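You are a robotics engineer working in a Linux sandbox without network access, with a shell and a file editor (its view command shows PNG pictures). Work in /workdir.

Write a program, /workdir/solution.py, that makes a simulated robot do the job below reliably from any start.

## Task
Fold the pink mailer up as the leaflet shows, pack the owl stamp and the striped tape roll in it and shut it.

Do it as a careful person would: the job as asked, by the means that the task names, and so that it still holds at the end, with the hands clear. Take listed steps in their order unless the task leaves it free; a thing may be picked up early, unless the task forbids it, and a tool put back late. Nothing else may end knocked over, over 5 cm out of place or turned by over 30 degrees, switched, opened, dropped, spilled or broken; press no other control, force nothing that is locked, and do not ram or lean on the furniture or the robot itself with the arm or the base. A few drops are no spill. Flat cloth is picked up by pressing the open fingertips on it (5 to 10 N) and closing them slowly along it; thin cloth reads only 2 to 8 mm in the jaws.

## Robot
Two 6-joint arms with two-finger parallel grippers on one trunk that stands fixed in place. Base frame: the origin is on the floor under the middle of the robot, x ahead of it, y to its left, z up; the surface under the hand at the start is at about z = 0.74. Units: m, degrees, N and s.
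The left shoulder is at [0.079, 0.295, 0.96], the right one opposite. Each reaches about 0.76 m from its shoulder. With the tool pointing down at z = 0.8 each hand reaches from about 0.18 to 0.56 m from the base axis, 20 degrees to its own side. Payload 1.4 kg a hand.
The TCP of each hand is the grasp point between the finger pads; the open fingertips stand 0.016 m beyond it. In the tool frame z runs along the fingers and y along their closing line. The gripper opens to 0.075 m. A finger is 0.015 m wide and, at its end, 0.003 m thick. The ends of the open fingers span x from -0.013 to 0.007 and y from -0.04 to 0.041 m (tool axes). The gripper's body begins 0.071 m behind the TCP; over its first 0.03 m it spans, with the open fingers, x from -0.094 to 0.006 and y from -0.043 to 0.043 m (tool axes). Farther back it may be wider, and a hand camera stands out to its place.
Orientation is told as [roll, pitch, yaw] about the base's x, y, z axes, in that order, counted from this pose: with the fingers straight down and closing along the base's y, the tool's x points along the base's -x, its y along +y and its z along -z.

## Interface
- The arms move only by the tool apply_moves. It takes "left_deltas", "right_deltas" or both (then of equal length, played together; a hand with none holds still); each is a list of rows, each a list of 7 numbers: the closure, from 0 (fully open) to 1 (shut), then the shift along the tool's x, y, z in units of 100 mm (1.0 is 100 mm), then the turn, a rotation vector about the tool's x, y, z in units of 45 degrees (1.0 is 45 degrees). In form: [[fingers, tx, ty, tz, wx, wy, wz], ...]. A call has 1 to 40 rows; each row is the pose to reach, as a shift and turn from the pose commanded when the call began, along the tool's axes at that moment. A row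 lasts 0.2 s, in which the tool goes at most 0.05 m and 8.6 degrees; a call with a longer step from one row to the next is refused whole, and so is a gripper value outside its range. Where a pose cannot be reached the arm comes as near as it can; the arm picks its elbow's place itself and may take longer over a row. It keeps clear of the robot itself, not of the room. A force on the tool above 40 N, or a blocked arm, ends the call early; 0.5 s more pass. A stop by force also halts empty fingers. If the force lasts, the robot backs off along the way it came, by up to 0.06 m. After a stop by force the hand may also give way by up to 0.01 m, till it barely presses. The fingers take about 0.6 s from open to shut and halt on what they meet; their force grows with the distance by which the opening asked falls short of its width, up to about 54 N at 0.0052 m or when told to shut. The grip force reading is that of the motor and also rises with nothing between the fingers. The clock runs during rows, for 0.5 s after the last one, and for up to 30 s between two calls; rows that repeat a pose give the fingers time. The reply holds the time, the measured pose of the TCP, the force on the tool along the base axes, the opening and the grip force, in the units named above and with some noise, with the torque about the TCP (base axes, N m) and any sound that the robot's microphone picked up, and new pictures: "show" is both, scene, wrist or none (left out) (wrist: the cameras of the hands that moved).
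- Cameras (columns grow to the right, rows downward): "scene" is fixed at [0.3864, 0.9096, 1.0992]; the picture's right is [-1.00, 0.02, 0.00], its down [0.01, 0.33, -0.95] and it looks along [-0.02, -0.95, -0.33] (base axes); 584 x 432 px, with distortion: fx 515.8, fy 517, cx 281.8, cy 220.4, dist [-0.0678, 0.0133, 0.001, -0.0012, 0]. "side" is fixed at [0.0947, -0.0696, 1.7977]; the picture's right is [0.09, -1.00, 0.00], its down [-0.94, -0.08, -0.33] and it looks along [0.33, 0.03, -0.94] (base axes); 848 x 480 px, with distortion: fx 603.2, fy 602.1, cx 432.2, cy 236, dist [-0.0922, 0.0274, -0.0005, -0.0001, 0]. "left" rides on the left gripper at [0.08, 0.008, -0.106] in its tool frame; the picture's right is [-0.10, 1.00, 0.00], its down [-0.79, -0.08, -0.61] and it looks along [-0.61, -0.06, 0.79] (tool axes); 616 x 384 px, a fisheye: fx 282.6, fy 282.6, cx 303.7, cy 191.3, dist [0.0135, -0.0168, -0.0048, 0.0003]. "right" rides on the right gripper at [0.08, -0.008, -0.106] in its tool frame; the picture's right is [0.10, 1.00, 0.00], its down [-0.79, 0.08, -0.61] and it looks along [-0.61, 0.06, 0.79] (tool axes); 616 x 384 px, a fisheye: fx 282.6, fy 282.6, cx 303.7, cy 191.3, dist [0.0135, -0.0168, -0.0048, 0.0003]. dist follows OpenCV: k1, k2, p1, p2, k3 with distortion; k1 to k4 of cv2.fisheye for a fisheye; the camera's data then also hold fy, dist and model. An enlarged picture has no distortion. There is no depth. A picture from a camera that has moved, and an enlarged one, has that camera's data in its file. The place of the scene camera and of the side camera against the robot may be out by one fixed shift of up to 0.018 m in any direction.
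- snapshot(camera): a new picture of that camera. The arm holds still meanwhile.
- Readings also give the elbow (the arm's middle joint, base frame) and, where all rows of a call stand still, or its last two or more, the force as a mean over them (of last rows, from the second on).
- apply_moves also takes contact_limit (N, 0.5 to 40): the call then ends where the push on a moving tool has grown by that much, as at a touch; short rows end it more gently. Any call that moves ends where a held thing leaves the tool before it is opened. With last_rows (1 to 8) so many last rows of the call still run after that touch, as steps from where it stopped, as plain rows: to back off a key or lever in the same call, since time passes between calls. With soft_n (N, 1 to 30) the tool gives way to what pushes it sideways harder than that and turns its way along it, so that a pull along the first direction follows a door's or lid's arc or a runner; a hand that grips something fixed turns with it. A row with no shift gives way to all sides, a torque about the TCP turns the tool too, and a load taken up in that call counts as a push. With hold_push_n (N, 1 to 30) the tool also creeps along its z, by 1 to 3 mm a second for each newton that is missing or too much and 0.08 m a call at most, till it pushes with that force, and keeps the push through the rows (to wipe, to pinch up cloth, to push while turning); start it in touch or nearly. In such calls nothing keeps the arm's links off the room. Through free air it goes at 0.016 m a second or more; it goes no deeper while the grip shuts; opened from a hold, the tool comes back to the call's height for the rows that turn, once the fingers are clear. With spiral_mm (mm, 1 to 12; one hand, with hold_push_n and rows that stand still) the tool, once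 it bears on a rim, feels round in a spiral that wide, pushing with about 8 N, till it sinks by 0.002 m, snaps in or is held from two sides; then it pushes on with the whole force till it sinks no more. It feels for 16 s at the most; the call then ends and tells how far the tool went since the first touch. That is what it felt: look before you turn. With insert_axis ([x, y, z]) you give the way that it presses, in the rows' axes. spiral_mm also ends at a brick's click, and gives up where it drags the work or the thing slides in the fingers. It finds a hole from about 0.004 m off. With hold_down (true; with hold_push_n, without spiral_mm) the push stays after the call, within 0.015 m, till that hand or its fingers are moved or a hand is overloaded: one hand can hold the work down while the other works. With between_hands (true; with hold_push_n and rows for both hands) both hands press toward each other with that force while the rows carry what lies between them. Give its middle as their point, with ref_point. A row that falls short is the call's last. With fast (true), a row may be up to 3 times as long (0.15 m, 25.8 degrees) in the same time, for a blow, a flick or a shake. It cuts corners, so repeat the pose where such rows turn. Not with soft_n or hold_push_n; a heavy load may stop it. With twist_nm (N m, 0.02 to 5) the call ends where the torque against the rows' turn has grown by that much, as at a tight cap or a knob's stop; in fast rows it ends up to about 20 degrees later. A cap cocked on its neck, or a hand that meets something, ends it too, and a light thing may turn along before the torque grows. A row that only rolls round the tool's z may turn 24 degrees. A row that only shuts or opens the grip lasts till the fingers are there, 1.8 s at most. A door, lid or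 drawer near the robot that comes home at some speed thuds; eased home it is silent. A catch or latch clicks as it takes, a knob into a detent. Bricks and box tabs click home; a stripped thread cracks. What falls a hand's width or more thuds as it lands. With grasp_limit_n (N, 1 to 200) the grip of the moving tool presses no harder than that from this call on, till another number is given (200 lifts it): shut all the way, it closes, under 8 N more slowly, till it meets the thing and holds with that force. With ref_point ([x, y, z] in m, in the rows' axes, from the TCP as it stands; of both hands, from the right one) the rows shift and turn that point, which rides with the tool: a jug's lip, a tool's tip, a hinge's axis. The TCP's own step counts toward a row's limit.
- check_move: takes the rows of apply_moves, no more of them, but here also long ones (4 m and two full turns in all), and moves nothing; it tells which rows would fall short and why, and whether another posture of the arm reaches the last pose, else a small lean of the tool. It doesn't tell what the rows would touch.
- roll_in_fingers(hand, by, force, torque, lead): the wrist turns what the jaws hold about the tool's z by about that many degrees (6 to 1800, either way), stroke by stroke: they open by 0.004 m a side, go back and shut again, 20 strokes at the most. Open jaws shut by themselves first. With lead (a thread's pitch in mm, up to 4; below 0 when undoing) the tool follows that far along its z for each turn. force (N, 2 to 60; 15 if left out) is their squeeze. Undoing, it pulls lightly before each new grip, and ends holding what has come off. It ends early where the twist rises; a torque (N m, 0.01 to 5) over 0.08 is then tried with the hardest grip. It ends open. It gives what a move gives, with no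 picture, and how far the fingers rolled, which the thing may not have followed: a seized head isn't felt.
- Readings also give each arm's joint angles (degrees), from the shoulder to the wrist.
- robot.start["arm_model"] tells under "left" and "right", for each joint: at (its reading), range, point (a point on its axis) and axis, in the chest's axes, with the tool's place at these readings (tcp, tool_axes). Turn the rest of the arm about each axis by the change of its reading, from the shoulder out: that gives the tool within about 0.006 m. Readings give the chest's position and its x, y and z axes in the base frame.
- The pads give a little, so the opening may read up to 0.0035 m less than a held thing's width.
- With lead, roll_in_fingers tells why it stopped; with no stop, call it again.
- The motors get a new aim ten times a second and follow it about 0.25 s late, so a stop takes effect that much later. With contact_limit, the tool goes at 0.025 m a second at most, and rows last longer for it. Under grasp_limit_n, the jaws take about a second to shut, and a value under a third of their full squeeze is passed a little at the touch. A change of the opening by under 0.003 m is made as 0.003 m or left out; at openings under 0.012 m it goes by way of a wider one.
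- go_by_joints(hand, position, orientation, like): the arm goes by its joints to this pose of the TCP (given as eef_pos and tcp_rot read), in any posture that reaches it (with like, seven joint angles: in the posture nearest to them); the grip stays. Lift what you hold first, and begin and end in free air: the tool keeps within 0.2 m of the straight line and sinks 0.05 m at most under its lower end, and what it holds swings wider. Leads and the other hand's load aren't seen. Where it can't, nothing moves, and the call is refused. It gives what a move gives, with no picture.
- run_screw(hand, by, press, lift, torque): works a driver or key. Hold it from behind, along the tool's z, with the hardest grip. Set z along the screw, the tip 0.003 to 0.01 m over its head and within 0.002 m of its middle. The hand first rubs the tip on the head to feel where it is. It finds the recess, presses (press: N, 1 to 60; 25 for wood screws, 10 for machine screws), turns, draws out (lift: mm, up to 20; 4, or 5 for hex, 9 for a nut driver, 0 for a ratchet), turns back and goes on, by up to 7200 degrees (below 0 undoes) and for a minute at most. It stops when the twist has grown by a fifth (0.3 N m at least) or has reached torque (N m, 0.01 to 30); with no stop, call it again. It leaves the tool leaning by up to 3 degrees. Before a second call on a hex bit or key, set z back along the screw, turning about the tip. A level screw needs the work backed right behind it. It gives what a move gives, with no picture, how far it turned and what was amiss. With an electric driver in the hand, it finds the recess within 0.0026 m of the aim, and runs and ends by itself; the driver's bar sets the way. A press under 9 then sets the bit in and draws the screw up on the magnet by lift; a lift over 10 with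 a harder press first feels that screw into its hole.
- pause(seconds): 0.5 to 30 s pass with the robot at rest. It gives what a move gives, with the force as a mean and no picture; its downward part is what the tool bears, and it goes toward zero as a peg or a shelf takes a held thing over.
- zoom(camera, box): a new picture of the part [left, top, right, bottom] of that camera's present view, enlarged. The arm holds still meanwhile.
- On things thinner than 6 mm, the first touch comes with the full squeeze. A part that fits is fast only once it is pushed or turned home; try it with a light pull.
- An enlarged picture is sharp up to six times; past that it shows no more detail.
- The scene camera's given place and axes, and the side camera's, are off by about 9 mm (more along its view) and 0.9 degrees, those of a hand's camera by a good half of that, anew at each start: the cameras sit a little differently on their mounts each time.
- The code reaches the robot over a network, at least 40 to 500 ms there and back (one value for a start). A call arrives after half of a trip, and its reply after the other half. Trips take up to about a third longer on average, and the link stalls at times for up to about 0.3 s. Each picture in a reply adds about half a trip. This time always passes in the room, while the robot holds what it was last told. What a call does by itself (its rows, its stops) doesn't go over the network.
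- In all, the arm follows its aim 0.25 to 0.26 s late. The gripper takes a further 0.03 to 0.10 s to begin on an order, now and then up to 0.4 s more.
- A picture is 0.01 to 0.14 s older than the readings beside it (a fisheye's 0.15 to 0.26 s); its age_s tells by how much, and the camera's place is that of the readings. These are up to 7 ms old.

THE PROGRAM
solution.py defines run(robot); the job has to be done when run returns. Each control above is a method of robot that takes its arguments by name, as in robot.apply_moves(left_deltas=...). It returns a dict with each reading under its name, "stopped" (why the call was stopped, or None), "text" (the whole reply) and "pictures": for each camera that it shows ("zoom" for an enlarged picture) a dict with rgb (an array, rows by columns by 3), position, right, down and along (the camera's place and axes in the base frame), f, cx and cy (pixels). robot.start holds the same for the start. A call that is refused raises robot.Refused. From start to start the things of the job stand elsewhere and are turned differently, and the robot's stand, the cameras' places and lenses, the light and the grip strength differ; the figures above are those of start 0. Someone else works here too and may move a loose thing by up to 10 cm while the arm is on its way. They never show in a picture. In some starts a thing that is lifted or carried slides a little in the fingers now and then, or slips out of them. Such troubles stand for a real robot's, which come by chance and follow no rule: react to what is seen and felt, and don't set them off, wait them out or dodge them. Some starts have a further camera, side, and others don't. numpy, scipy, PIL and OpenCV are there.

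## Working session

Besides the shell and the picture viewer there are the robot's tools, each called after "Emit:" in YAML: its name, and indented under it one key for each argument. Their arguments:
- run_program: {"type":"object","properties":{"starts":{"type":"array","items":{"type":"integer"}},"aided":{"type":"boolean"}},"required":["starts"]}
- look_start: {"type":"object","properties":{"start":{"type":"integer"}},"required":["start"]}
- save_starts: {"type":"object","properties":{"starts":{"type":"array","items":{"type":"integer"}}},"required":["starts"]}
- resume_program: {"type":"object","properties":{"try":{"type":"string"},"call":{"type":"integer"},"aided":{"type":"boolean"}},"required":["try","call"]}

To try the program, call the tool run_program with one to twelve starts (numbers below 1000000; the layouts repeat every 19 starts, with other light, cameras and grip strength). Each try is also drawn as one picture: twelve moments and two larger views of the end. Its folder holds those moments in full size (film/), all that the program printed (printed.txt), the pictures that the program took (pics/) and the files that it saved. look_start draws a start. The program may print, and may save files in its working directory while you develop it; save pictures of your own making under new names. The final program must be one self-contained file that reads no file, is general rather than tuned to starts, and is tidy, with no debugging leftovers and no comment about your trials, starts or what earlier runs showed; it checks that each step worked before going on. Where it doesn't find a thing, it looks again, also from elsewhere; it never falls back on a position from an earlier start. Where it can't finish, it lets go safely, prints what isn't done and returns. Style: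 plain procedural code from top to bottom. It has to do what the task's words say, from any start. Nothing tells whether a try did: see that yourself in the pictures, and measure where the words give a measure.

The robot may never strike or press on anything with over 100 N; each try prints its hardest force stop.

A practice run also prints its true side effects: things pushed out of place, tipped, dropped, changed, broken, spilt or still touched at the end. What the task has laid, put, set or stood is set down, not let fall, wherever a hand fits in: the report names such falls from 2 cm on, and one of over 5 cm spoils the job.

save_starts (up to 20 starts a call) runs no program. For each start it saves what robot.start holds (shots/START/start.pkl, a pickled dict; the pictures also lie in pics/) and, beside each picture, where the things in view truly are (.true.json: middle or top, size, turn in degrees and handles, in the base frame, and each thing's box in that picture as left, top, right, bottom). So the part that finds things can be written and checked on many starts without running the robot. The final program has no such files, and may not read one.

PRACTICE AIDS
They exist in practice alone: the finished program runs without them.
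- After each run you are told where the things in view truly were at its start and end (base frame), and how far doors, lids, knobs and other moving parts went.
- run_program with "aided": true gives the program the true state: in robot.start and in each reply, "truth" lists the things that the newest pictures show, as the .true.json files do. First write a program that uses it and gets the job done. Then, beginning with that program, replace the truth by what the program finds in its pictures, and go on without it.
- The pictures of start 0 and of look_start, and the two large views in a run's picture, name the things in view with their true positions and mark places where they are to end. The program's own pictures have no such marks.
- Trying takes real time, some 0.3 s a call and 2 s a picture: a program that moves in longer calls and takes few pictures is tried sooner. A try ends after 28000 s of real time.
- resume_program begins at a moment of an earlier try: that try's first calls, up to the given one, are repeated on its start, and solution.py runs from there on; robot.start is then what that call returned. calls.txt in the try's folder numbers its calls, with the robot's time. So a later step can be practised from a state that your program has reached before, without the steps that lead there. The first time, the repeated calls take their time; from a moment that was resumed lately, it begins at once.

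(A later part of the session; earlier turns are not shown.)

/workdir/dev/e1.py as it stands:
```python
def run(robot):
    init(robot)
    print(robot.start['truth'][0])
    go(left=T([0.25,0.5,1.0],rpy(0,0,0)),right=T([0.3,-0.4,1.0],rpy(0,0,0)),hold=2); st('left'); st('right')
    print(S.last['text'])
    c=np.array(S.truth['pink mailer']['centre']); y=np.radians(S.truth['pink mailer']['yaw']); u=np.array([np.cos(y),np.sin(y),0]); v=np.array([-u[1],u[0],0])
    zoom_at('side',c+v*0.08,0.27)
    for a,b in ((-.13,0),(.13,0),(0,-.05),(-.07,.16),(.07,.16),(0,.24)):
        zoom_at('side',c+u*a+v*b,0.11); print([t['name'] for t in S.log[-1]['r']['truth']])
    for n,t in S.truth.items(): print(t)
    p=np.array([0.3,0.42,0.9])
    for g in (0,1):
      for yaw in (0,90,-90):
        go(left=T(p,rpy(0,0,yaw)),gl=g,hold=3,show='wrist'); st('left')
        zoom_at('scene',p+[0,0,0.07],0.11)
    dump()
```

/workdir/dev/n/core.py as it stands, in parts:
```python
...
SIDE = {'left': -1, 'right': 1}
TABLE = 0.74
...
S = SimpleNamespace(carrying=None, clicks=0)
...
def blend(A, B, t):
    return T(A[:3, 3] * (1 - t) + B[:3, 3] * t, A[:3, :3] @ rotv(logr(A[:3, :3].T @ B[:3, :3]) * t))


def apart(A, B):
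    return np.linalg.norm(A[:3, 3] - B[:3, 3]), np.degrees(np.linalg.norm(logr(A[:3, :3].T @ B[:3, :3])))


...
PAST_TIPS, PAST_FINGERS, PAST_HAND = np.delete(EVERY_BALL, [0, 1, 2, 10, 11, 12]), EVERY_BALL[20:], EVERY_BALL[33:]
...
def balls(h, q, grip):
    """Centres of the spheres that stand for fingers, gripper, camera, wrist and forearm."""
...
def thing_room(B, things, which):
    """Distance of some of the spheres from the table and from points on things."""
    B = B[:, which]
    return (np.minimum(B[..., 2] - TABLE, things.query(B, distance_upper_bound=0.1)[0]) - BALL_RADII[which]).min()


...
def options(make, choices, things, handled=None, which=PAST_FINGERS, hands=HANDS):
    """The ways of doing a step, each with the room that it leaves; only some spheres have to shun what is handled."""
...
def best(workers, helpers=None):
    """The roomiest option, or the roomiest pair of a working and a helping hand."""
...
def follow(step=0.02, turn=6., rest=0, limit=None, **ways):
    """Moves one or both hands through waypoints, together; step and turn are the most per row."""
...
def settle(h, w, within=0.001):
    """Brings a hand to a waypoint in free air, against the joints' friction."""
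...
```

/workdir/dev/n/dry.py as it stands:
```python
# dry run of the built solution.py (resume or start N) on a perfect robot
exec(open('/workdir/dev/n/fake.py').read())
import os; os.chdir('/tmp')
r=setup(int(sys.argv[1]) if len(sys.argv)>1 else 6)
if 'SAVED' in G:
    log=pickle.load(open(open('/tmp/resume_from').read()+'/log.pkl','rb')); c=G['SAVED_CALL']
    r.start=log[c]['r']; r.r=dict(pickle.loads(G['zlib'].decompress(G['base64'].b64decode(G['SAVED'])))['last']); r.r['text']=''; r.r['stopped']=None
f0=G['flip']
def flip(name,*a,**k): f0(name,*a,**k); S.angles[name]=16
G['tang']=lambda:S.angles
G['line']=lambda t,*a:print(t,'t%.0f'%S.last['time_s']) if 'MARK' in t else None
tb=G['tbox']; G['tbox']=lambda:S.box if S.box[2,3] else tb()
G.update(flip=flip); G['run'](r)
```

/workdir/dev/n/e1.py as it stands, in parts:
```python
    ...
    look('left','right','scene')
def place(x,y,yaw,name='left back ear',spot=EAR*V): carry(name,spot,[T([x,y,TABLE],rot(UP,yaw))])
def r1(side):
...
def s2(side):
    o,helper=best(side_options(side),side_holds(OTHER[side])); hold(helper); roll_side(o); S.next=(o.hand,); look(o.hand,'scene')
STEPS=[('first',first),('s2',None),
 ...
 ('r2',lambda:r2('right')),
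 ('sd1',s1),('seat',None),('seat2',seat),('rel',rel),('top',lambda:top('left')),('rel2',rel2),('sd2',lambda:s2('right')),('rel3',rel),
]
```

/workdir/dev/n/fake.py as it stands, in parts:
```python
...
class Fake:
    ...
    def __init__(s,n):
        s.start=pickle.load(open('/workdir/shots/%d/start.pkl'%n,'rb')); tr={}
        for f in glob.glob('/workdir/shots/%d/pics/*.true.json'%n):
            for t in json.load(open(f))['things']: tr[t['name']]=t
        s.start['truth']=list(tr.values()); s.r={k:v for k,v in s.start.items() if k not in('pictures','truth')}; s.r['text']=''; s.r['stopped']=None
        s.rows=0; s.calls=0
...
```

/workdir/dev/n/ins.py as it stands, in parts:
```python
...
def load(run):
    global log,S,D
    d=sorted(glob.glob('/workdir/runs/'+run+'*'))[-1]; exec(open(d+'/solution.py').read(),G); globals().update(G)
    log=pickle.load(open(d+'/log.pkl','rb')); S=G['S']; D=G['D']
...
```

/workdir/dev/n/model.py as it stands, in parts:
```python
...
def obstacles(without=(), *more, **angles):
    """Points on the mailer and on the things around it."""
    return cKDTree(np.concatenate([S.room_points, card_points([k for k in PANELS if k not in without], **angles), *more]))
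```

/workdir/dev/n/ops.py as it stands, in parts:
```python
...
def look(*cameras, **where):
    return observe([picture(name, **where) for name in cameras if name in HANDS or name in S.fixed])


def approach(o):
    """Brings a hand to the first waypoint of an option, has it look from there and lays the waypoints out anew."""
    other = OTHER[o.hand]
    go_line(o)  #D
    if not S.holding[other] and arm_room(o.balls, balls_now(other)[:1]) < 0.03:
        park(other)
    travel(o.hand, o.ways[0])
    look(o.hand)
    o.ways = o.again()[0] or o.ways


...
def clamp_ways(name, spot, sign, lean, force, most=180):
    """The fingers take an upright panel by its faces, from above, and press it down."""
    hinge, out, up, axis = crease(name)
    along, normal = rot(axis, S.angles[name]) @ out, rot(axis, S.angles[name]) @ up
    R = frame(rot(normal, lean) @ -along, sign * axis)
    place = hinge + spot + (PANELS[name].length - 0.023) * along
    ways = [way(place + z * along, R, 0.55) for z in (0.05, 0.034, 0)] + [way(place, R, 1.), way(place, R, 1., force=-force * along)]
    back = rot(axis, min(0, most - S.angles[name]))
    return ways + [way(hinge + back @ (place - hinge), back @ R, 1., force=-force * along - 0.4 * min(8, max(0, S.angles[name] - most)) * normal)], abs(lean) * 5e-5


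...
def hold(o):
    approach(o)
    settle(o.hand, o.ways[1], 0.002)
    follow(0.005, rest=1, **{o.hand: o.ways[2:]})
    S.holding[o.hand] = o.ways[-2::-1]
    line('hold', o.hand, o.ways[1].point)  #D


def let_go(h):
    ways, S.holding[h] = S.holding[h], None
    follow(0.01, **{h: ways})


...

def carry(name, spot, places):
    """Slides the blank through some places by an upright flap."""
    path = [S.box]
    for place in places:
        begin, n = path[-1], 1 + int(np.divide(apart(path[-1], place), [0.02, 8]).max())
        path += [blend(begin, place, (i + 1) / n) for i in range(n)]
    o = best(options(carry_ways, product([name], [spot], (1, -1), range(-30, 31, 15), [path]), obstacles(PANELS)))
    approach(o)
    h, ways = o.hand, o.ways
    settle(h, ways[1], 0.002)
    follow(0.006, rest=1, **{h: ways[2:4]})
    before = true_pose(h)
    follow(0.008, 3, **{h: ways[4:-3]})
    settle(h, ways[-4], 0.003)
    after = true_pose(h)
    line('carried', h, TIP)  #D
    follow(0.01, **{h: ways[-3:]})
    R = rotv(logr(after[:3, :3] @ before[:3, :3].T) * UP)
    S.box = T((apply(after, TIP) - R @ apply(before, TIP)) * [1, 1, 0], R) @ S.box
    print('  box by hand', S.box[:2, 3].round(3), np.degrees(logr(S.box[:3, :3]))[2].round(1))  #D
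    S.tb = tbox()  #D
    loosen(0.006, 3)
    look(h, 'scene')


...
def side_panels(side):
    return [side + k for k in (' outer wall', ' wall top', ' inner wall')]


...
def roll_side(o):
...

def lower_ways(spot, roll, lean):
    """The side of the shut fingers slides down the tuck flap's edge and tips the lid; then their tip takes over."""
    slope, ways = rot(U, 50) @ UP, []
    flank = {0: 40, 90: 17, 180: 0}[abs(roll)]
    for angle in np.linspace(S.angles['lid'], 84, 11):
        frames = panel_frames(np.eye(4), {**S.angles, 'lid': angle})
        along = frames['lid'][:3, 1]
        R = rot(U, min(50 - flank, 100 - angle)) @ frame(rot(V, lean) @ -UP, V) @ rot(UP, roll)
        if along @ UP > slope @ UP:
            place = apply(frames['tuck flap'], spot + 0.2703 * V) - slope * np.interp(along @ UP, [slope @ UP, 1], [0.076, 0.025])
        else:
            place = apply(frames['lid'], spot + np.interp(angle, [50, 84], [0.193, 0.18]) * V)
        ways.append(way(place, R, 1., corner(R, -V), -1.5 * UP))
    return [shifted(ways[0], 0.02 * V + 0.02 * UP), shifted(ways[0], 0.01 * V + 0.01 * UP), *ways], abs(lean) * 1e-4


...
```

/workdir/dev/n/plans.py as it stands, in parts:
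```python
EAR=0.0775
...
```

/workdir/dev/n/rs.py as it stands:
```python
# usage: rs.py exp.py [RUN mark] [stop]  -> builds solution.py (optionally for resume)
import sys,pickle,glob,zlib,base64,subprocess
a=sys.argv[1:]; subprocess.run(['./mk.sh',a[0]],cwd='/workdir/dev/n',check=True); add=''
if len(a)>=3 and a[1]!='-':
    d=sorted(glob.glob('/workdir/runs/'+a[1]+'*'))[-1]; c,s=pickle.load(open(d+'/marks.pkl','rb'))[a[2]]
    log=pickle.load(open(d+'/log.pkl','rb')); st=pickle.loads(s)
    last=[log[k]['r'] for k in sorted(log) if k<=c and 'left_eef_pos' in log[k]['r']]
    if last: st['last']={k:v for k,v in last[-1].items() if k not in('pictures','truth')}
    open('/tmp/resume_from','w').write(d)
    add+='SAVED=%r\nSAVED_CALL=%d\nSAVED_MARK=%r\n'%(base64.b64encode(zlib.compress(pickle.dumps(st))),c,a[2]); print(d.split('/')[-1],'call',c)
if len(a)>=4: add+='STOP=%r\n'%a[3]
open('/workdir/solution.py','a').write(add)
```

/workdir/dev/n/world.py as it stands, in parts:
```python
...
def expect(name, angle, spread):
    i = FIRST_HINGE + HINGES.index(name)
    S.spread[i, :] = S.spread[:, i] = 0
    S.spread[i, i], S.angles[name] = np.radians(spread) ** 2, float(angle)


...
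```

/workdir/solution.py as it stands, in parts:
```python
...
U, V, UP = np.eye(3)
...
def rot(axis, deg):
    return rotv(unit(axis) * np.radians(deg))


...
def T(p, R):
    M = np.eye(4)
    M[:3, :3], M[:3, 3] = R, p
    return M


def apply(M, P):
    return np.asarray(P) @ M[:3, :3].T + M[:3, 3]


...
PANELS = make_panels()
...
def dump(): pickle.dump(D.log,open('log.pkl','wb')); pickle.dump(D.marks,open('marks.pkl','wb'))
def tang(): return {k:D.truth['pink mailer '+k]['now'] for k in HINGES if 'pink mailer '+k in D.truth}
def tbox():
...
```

```bash
cd /workdir; python3 - <<'E'
import json,glob,numpy as np,cv2
import sys
sys.path.insert(0,'dev/n')
G={}; exec(open('solution.py').read(),G); globals().update(G)
tiles=[]
for n in range(19):
    tr={}
    for f in glob.glob('shots/%d/pics/*.true.json'%n):
        for t in json.load(open(f))['things']: tr[t['name']]=t
    im=np.full((400,330,3),255,np.uint8); px=lambda P:np.c_[(0.5-P[:,1])*400-35,(0.85-P[:,0])*400].astype(np.int32)
    m=tr['pink mailer']; B=T([*m['centre'][:2],0],rot(UP,m['yaw']))
    for p in PANELS.values(): cv2.polylines(im,[px(apply(B,np.c_[p.outline,p.outline[:,0]*0]))],True,(180,100,255),1)
    others=[k for k in tr if not k.startswith('pink mailer')]
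    for k in others:
        t=tr[k]; s=np.array(t['size'])/2; M=T(t['centre'],rot(UP,t['yaw']))
        cv2.polylines(im,[px(apply(M,np.array([[1,1,0],[1,-1,0],[-1,-1,0],[-1,1,0]])*s))],True,(0,0,0),1)
    for x in np.arange(0.1,0.8,.1):
        for y in np.arange(-.3,.45,.1): cv2.circle(im,tuple(px(np.array([[x,y]]))[0]),2 if abs(x-.4)<.01 and abs(y-.1)<.01 else 0,(255,0,0),-1)
    cv2.putText(im,str(n),(5,20),0,0.6,(0,0,0)); tiles.append(im[20:330])
    print(n,np.round(m['centre'][:2],2),m['yaw'],*['%s %s %g'%(k[:6],np.round(tr[k]['centre'][:2],2),tr[k]['yaw']) for k in sorted(others)])
tiles.append(tiles[0]*0)
cv2.imwrite('m.png',np.vstack([np.hstack(tiles[i:i+5]) for i in range(0,20,5)]))
E
```

```text
0 [0.37 0.23] -63.0 owl st [0.42 -0.14] -7 stripe [0.44 -0.06] 168
1 [0.33 0.11] -109.0 owl st [0.41 -0.25] -45 stripe [0.47 -0.2] 130
2 [0.3 0.11] -70.0 order  [0.36 -0.23] 80 owl st [0.4 -0.24] 85 stripe [0.32 -0.22] -100
3 [0.28 0.13] -88.0 order  [0.37 -0.25] 137 owl st [0.4 -0.22] 142 stripe [0.34 -0.28] -43
4 [0.31 0.17] -79.0 owl st [0.46 -0.18] -169 stripe [0.47 -0.26] 6
5 [0.28 0.14] -58.0 order  [0.3 -0.21] -130 owl st [0.27 -0.18] -125 stripe [0.33 -0.24] 50
6 [0.42 0.12] -105.0 order  [0.4 -0.21] 160 owl st [0.41 -0.17] 165 stripe [0.38 -0.25] -20
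7 [0.35 0.21] -52.0 order  [0.41 -0.11] -59 owl st [0.38 -0.13] -54 stripe [0.45 -0.08] 121
8 [0.39 0.11] -68.0 owl st [0.46 -0.3] -38 stripe [0.52 -0.24] 137
9 [0.31 0.12] -111.0 order  [0.32 -0.22] -106 owl st [0.28 -0.21] -101 stripe [0.36 -0.23] 74
10 [0.35 0.15] -29.0 order  [0.46 -0.14] 73 owl st [0.5 -0.15] 78 stripe [0.42 -0.12] -107
11 [0.33 0.05] -104.0 owl st [0.54 -0.18] 129 stripe [0.48 -0.23] -56
12 [0.33 0.22] -109.0 owl st [0.55 -0.06] 155 stripe [0.5 -0.13] -30
13 [0.29 0.22] -147.0 order  [0.4 -0.16] -48 owl st [0.36 -0.19] -43 stripe [0.43 -0.14] 132
14 [0.44 0.22] -114.0 owl st [0.56 -0.19] 65 stripe [0.49 -0.15] -120
15 [0.49 0.22] -68.0 owl st [0.48 -0.13] -59 stripe [0.55 -0.09] 116
16 [0.31 0.21] -97.0 owl st [0.4 -0.1] -65 stripe [0.48 -0.08] 110
17 [0.25 0.22] -73.0 owl st [0.29 -0.07] -93 stripe [0.37 -0.08] 82
18 [0.47 0.24] -57.0 order  [0.49 -0.17] -161 owl st [0.47 -0.14] -156 stripe [0.5 -0.21] 19
```

View /workdir/m.png

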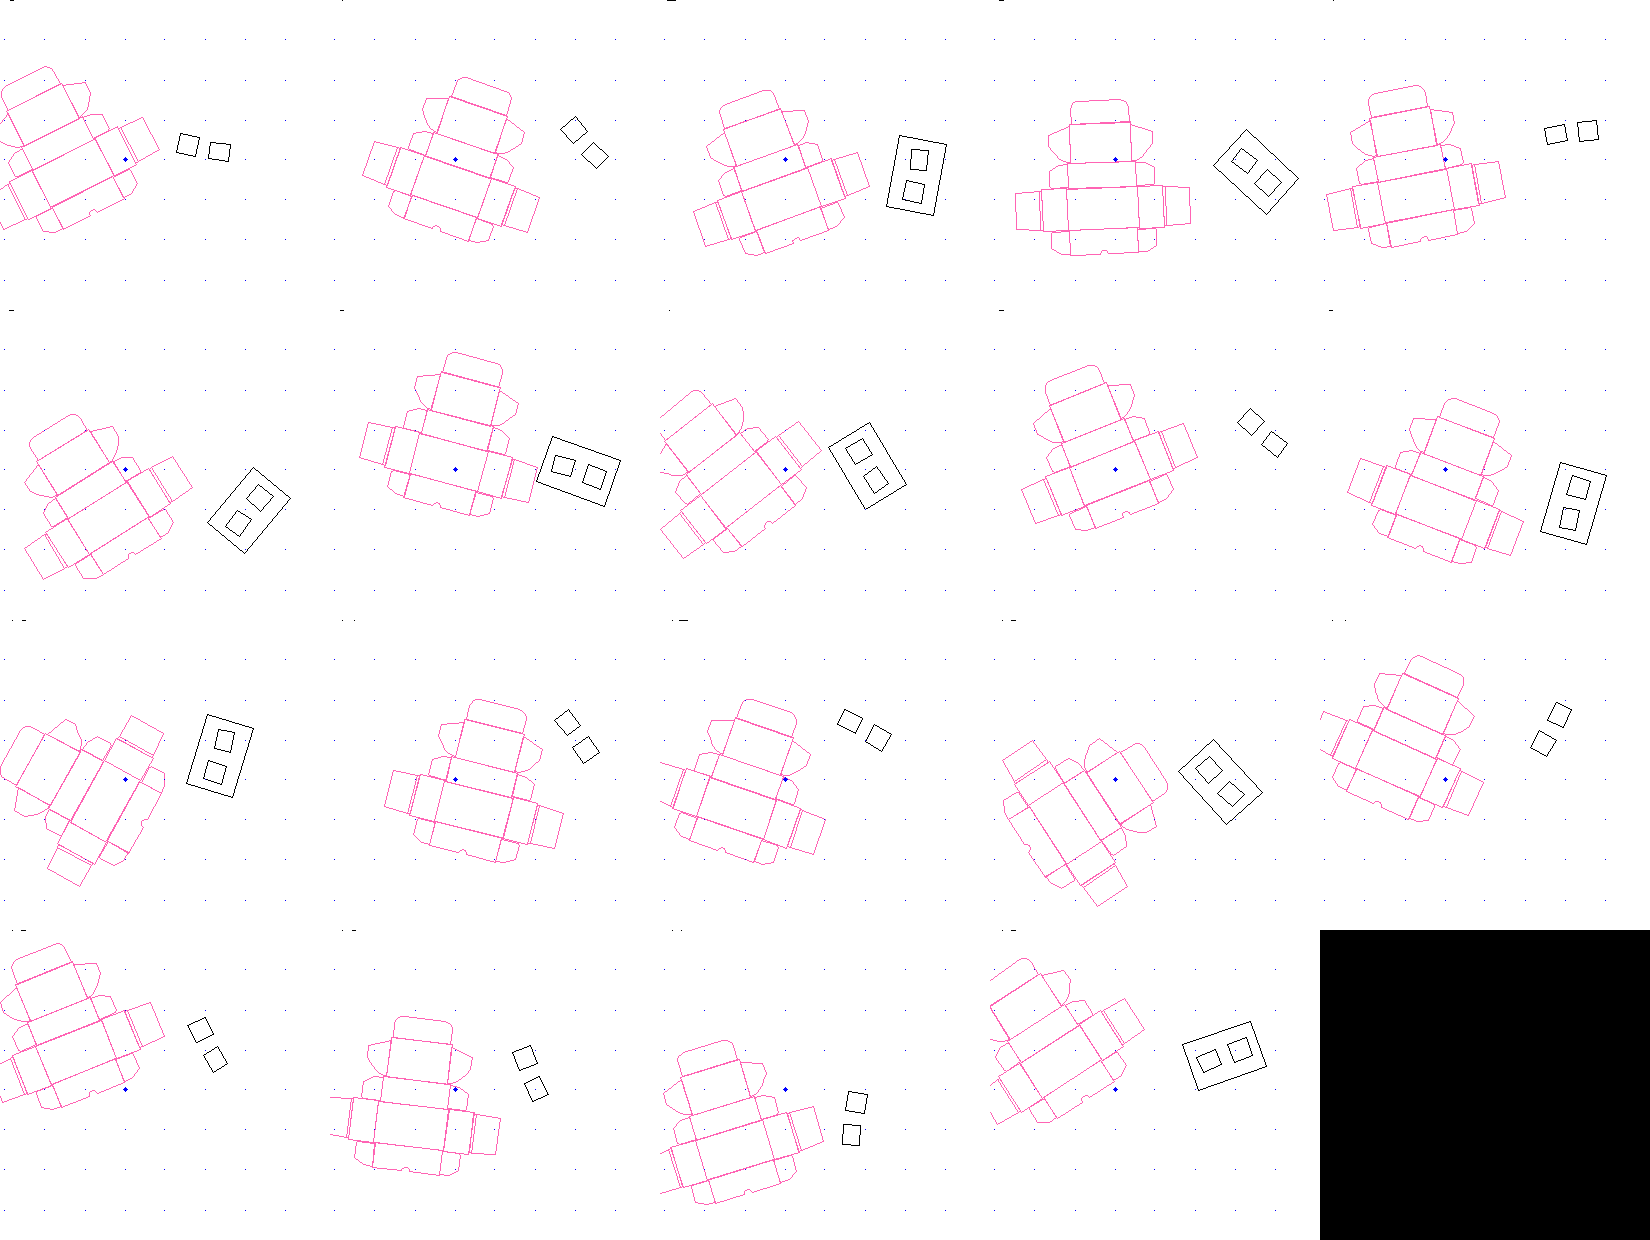

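```bash
cd /workdir/dev/n; python3 - <<'E'
s=open('ops.py').read()
a=s.index("def carry(name"); b=s.index("    approach(o)\n    h, ways = o.hand, o.ways\n    settle(h, ways[1], 0.002)\n    follow(0.006, rest=1, **{h: ways[2:4]})")
s=s[:a]+'''def carry(handles, places):
    """Slides the mailer through some places by an upright panel."""
    path, found = [S.box], []
    for place in places:
        begin, n = path[-1], 1 + int(np.divide(apart(path[-1], place), [0.02, 8]).max())
        path += [blend(begin, place, (i + 1) / n) for i in range(n)]
    for name, spot in handles:
        near = obstacles([name])
        for o in options(carry_ways, product([name], [spot], (1, -1), range(-30, 31, 15), [path]), obstacles(PANELS)):
            o.room = min(o.room, thing_room(o.balls[:4], near, PAST_TIPS) + 0.006)
            found.append(o)
    o = best(found)
'''+s[b:]
s=s.replace('''def lower_ways(''','''def top_presses(side):
    spots = [SIDE[side] * 0.083 * U + k * V + 0.064 * UP for k in (-0.025, 0, 0.02)]
    return options(press_ways, product(spots, [V], [0.75], (1, -1), (-10, 0, 10), [15]), obstacles(side_panels(side)))


def press_top(side):
    o = best(top_presses(side))
    hold(o)
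    let_go(o.hand)
    for name in side_panels(side):
        expect(name, 90, 1)


def lower_ways(''')
open('ops.py','w').write(s)
s=open('e1.py').read()
s=s.replace("def place(x,y,yaw,name='left back ear',spot=EAR*V): carry(name,spot,[T([x,y,TABLE],rot(UP,yaw))])","def place(x,y,yaw,handles=[('left back ear',EAR*V)]): carry(handles,[T([x,y,TABLE],rot(UP,yaw))])\nWALL=[('front wall',k*U) for k in (-.04,-.025,.025,.04)]")
s=s.replace("roll_side(o); S.next=(o.hand,); look(o.hand,'scene')","roll_side(o); let_go(helper.hand); [expect(k,a,2) for k,a in zip(side_panels(side),(90,80,100))]; look(o.hand,'scene')")
s=s.replace("('sd2',lambda:s2('right')),('rel3',rel),","('mv2',lambda:place(.385,.09,-92,WALL)),('sd2',lambda:s2('right')),('top2',lambda:press_top('right')),")
open('e1.py','w').write(s)
E
python3 rs.py e1.py 039 rel2 && python3 dry.py | tail -16
```

```text
039_start6 call 350
  go right room 52/52 [53 56 63 46 86 -10] carry_ways front wall [0.025 0 0] -1 15
  box by hand [0.385 0.09] -92.0
== MARK mv2 cpu1 t755
  go left room 15/11 [29 25 158 -60 113 14] clamp_ways left outer wall [0 0.02 0] -1 60 10
  go right room 11/11 [18 28 146 -33 77 33] side_ways right [0 0 0] 1 30 30
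== MARK sd2 cpu11 t855
  go left room 48/48 [46 39 87 47 83 -45] press_ways [0.083 -0.025 0.064] [0 1 0] 0.75 -1 -10 15
== MARK top2 cpu12 t871
```

```bash
cd /workdir/dev/n; sed -i 's/ \* normal)\], abs(lean) \* 5e-5/ * normal)], abs(lean) * 1.2e-4/' ops.py; python3 rs.py e1.py 039 rel2 && python3 dry.py | grep go
```

```text
039_start6 call 350
  go right room 52/52 [53 56 63 46 86 -10] carry_ways front wall [0.025 0 0] -1 15
  go left room 15/11 [29 25 158 -60 113 14] clamp_ways left outer wall [0 0.02 0] -1 60 10
  go right room 11/11 [18 28 146 -33 77 33] side_ways right [0 0 0] 1 30 30
  go left room 48/48 [46 39 87 47 83 -45] press_ways [0.083 -0.025 0.064] [0 1 0] 0.75 -1 -10 15
```

Emit:
resume_program:
  try: "039_start6"
  call: 350
  aided: true

```text
start 6: the program ran to its end; ended at 906 s after 81 calls; force stops 0; side effects: none; picture: runs/040_start6/film.png
truly, at the start (base frame, m): pink mailer middle [0.419, 0.116, 0.741], turned -105.0 degrees; owl stamp middle [0.41, -0.171, 0.753], turned 165.0 degrees; pink mailer inside top [0.423, 0.115, 0.743], turned -105.0 degrees; striped tape roll middle [0.383, -0.249, 0.753], turned -20.0 degrees; order tray middle [0.397, -0.209, 0.744], turned 160.0 degrees; pink mailer right inner wall middle [0.371, -0.067, 0.741], turned to -0.0 degrees (shut 90.0, open 0.0); pink mailer right wall top middle [0.38, -0.034, 0.741], turned to -0.0 degrees (shut 90.0, open 0.0); pink mailer front wall middle [0.339, 0.137, 0.741], turned to 0.0 degrees (shut 90.0, open 0.0); pink mailer right outer wall middle [0.388, 0.0, 0.741], turned to -0.0 degrees (shut 90.0, open 0.0); pink mailer right front ear middle [0.313, 0.032, 0.741], turned to -0.0 degrees (shut 90.0, open 0.0); pink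 mailer left front ear middle [0.367, 0.24, 0.741], turned to -0.0 degrees (shut 90.0, open 0.0); pink mailer right back ear middle [0.471, -0.009, 0.741], turned to 0.0 degrees (shut 90.0, open 0.0); pink mailer left outer wall middle [0.449, 0.232, 0.741], turned to -0.0 degrees (shut 90.0, open 0.0); pink mailer right lid wing middle [0.552, -0.023, 0.741], turned to 0.0 degrees (shut 90.0, open 0.0); pink mailer left wall top middle [0.458, 0.266, 0.741], turned to -0.0 degrees (shut 90.0, open 0.0); pink mailer back wall middle [0.499, 0.095, 0.741], turned to -0.0 degrees (shut 90.0, open 0.0)
truly, at the end (base frame, m): pink mailer middle [0.374, 0.108, 0.741], turned -90.0 degrees; owl stamp middle [0.418, -0.156, 0.753], turned 163.0 degrees; pink mailer inside top [0.378, 0.108, 0.743], turned -90.0 degrees; striped tape roll middle [0.388, -0.232, 0.753], turned -22.0 degrees; pink mailer right wall top middle [0.373, 0.023, 0.804], turned to 94.6 degrees (shut 90.0, open 0.0); pink mailer right lid wing middle [0.427, 0.008, 0.854], turned to -1.3 degrees (shut 90.0, open 0.0); pink mailer right front ear middle [0.345, 0.024, 0.771], turned to 89.5 degrees (shut 90.0, open 0.0); pink mailer right outer wall middle [0.373, 0.02, 0.773], turned to 89.6 degrees (shut 90.0, open 0.0); pink mailer right inner wall middle [0.373, 0.027, 0.773], turned to 84.7 degrees (shut 90.0, open 0.0); pink mailer right back ear middle [0.402, 0.023, 0.772], turned to 89.5 degrees (shut 90.0, open 0.0); pink mailer lid middle [0.427, 0.108, 0.854], turned to -0.8 degrees (shut 90.0, open 0.0); pink mailer front wall middle [0.323, 0.109, 0.773], turned to 90.6 degrees (shut 90.0, open 0.0); pink mailer tuck flap middle [0.429, 0.108, 0.932], turned to -0.0 degrees (shut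 90.0, open 0.0); pink mailer back wall middle [0.426, 0.108, 0.773], turned to 89.4 degrees (shut 90.0, open 0.0); pink mailer left wall top middle [0.374, 0.194, 0.805], turned to 90.3 degrees (shut 90.0, open 0.0); pink mailer left inner wall middle [0.374, 0.19, 0.774], turned to 89.1 degrees (shut 90.0, open 0.0)
truly, parts that move: pink mailer right inner wall turns from 90 (shut) to 0 (open) degrees: -0 at the start, -0 to 109.7 on the way, 84.7 at the end; pink mailer right wall top turns from 90 (shut) to 0 (open) degrees: -0 at the start, -0.5 to 99 on the way, 94.6 at the end; pink mailer front wall turns from 90 (shut) to 0 (open) degrees: 0 at the start, 0 to 91.1 on the way, 90.6 at the end; pink mailer right outer wall turns from 90 (shut) to 0 (open) degrees: -0 at the start, -0.1 to 90.4 on the way, 89.6 at the end; pink mailer right front ear turns from 90 (shut) to 0 (open) degrees: -0 at the start, -0 to 91.9 on the way, 89.5 at the end; pink mailer left front ear turns from 90 (shut) to 0 (open) degrees: -0 at the start, -0 to 89.9 on the way, 89.6 at the end; pink mailer right back ear turns from 90 (shut) to 0 (open) degrees: 0 at the start, 0 to 92.9 on the way, 89.5 at the end; pink mailer left outer wall turns from 90 (shut) to 0 (open) degrees: -0 at the start, -0 to 90.3 on the way, 89.6 at the end
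5 riw=30.8
401 t [51 0 68] t844 r[62.9 -1.7 64.8] F[0.7 0.5 -1.2] o48.1 box 372,104,-92,0 row=81.5 rwt=83.2 riw=28.5
402 t [35 0 72] t846 r[39.2 -2.5 69.2] F[0.2 0.5 0] o66.0 box 372,104,-92,0 row=81 rwt=75.8 riw=25.7
403 t [33 0 56] t848 r[34.4 -2.3 55.4] F[0.5 0.9 -0.6] o63.0 box 373,104,-92,0 row=85.1 rwt=84.1 riw=28.6
404 t [36 0 40] t849 r[33.5 -1 41.3] F[0.6 0.8 -1] o57.0 box 373,104,-92,0 row=87 rwt=88.7 riw=36.4
405 t [42 0 30] t850 r[37 1.7 32.8] F[0.9 1 -0.9] o49.0 box 373,104,-92,0 row=88.3 rwt=95.2 riw=38.5
406 t [50 0 21] t852 r[43.3 2.2 27.5] F[0.9 1.3 -1.9] o41.2 box 373,104,-92,0 rfe=90.3 row=90.3 rwt=99 riw=43.3
407 t [59 0 15] t854 r[55.9 2.9 19.3] F[0.8 1.5 -2.2] o31.7 box 373,104,-92,0 riw=60
   MSG 408 ['stopped in row 2 (right hand): the held thing left the tool; the commanded pose is now the measured one']
409 scrape [64 0 14] g4.1 t858 r[57.2 3.6 20.1] F[0.7 0.7 -2.2] o26.0 box 372,106,-91,0 rbe=91 rwt=90.5 riw=71.7
   MSG 410 ['stopped in row 2 (right hand): the held thing left the tool; the commanded pose is now the measured one']
411 scrape [69 0 13] g1.8 t860 r[60.1 5.3 21.7] F[0.8 0.6 -2.2] o20.9 box 373,108,-91,0 rfe=89.4 rbe=89.4 row=89 rwt=82.4 riw=84.9
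412 scrape [75 0 13] g0.3 t862 r[67.2 6.2 19.2] F[0.8 -0.2 -1.2] o15.4 box 373,108,-90,0 row=89.7 rwt=69.7 riw=106.6
413 scrape [81 0 13] g3.9 t864 r[69.9 9.1 20.9] F[0.8 -0.5 -1.3] o10.1 box 373,108,-91,0 riw=109.3
414 slide 9.8 4 g5.0 t865 r[74.7 8.6 19.5] F[-0.3 0.9 -6.7] o10.3 box 373,108,-91,0
415 slide 9.8 7 g3.8 t867 r[74.8 7.6 17] F[0.1 0.7 -8.7] o10.1 box 373,108,-91,0
   MSG 416 ['heard: click', 'stopped in row 3 (right hand): the held thing left the tool; the commanded pose is now the measured one']
418 slide 9.8 10 g0.6 t871 r[74.4 2.5 7.2] F[1.3 -0 -7.6] o9.7 box 374,109,-90,0 liw=89.2 rwt=82 riw=98.3
   box moved [-6 0.9] 1.0
423 see right,scene 0.63  t880 box 374,108,-90,0 low=89.6 lwt=90.3 riw=97.5
423 == MARK sd2 cpu9 t880 box 374,108,-90,0 fw=90.6 bw=87.5 lfe=89.6 lbe=89.7 low=89.6 lwt=90.3 liw=89.1 llw=1 rfe=89.5 rbe=89.5 row=89.6 rwt=81.8 riw=97.5 rlw=-1.3
  go left room 48/48 [45 38 90 46 83 -46] press_ways [0.083 -0.025 0.064] [0 1 0] 0.75 -1 -10 15
426 see left 0.78  t896 box 374,108,-90,0 bw=89.3
430 hold t904 l[81.4 -28.2 64.1] F[-0.6 0.4 -11.1] o18.9 box 374,108,-90,0 rwt=94.6 riw=84.7
431 == MARK top2 cpu14 t906 box 374,108,-90,0 fw=90.6 bw=89.4 lfe=89.6 lbe=89.7 low=89.6 lwt=90.3 liw=89.1 llw=1 rfe=89.5 rbe=89.5 row=89.6 rwt=94.6 riw=84.7 rlw=-1.3
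```

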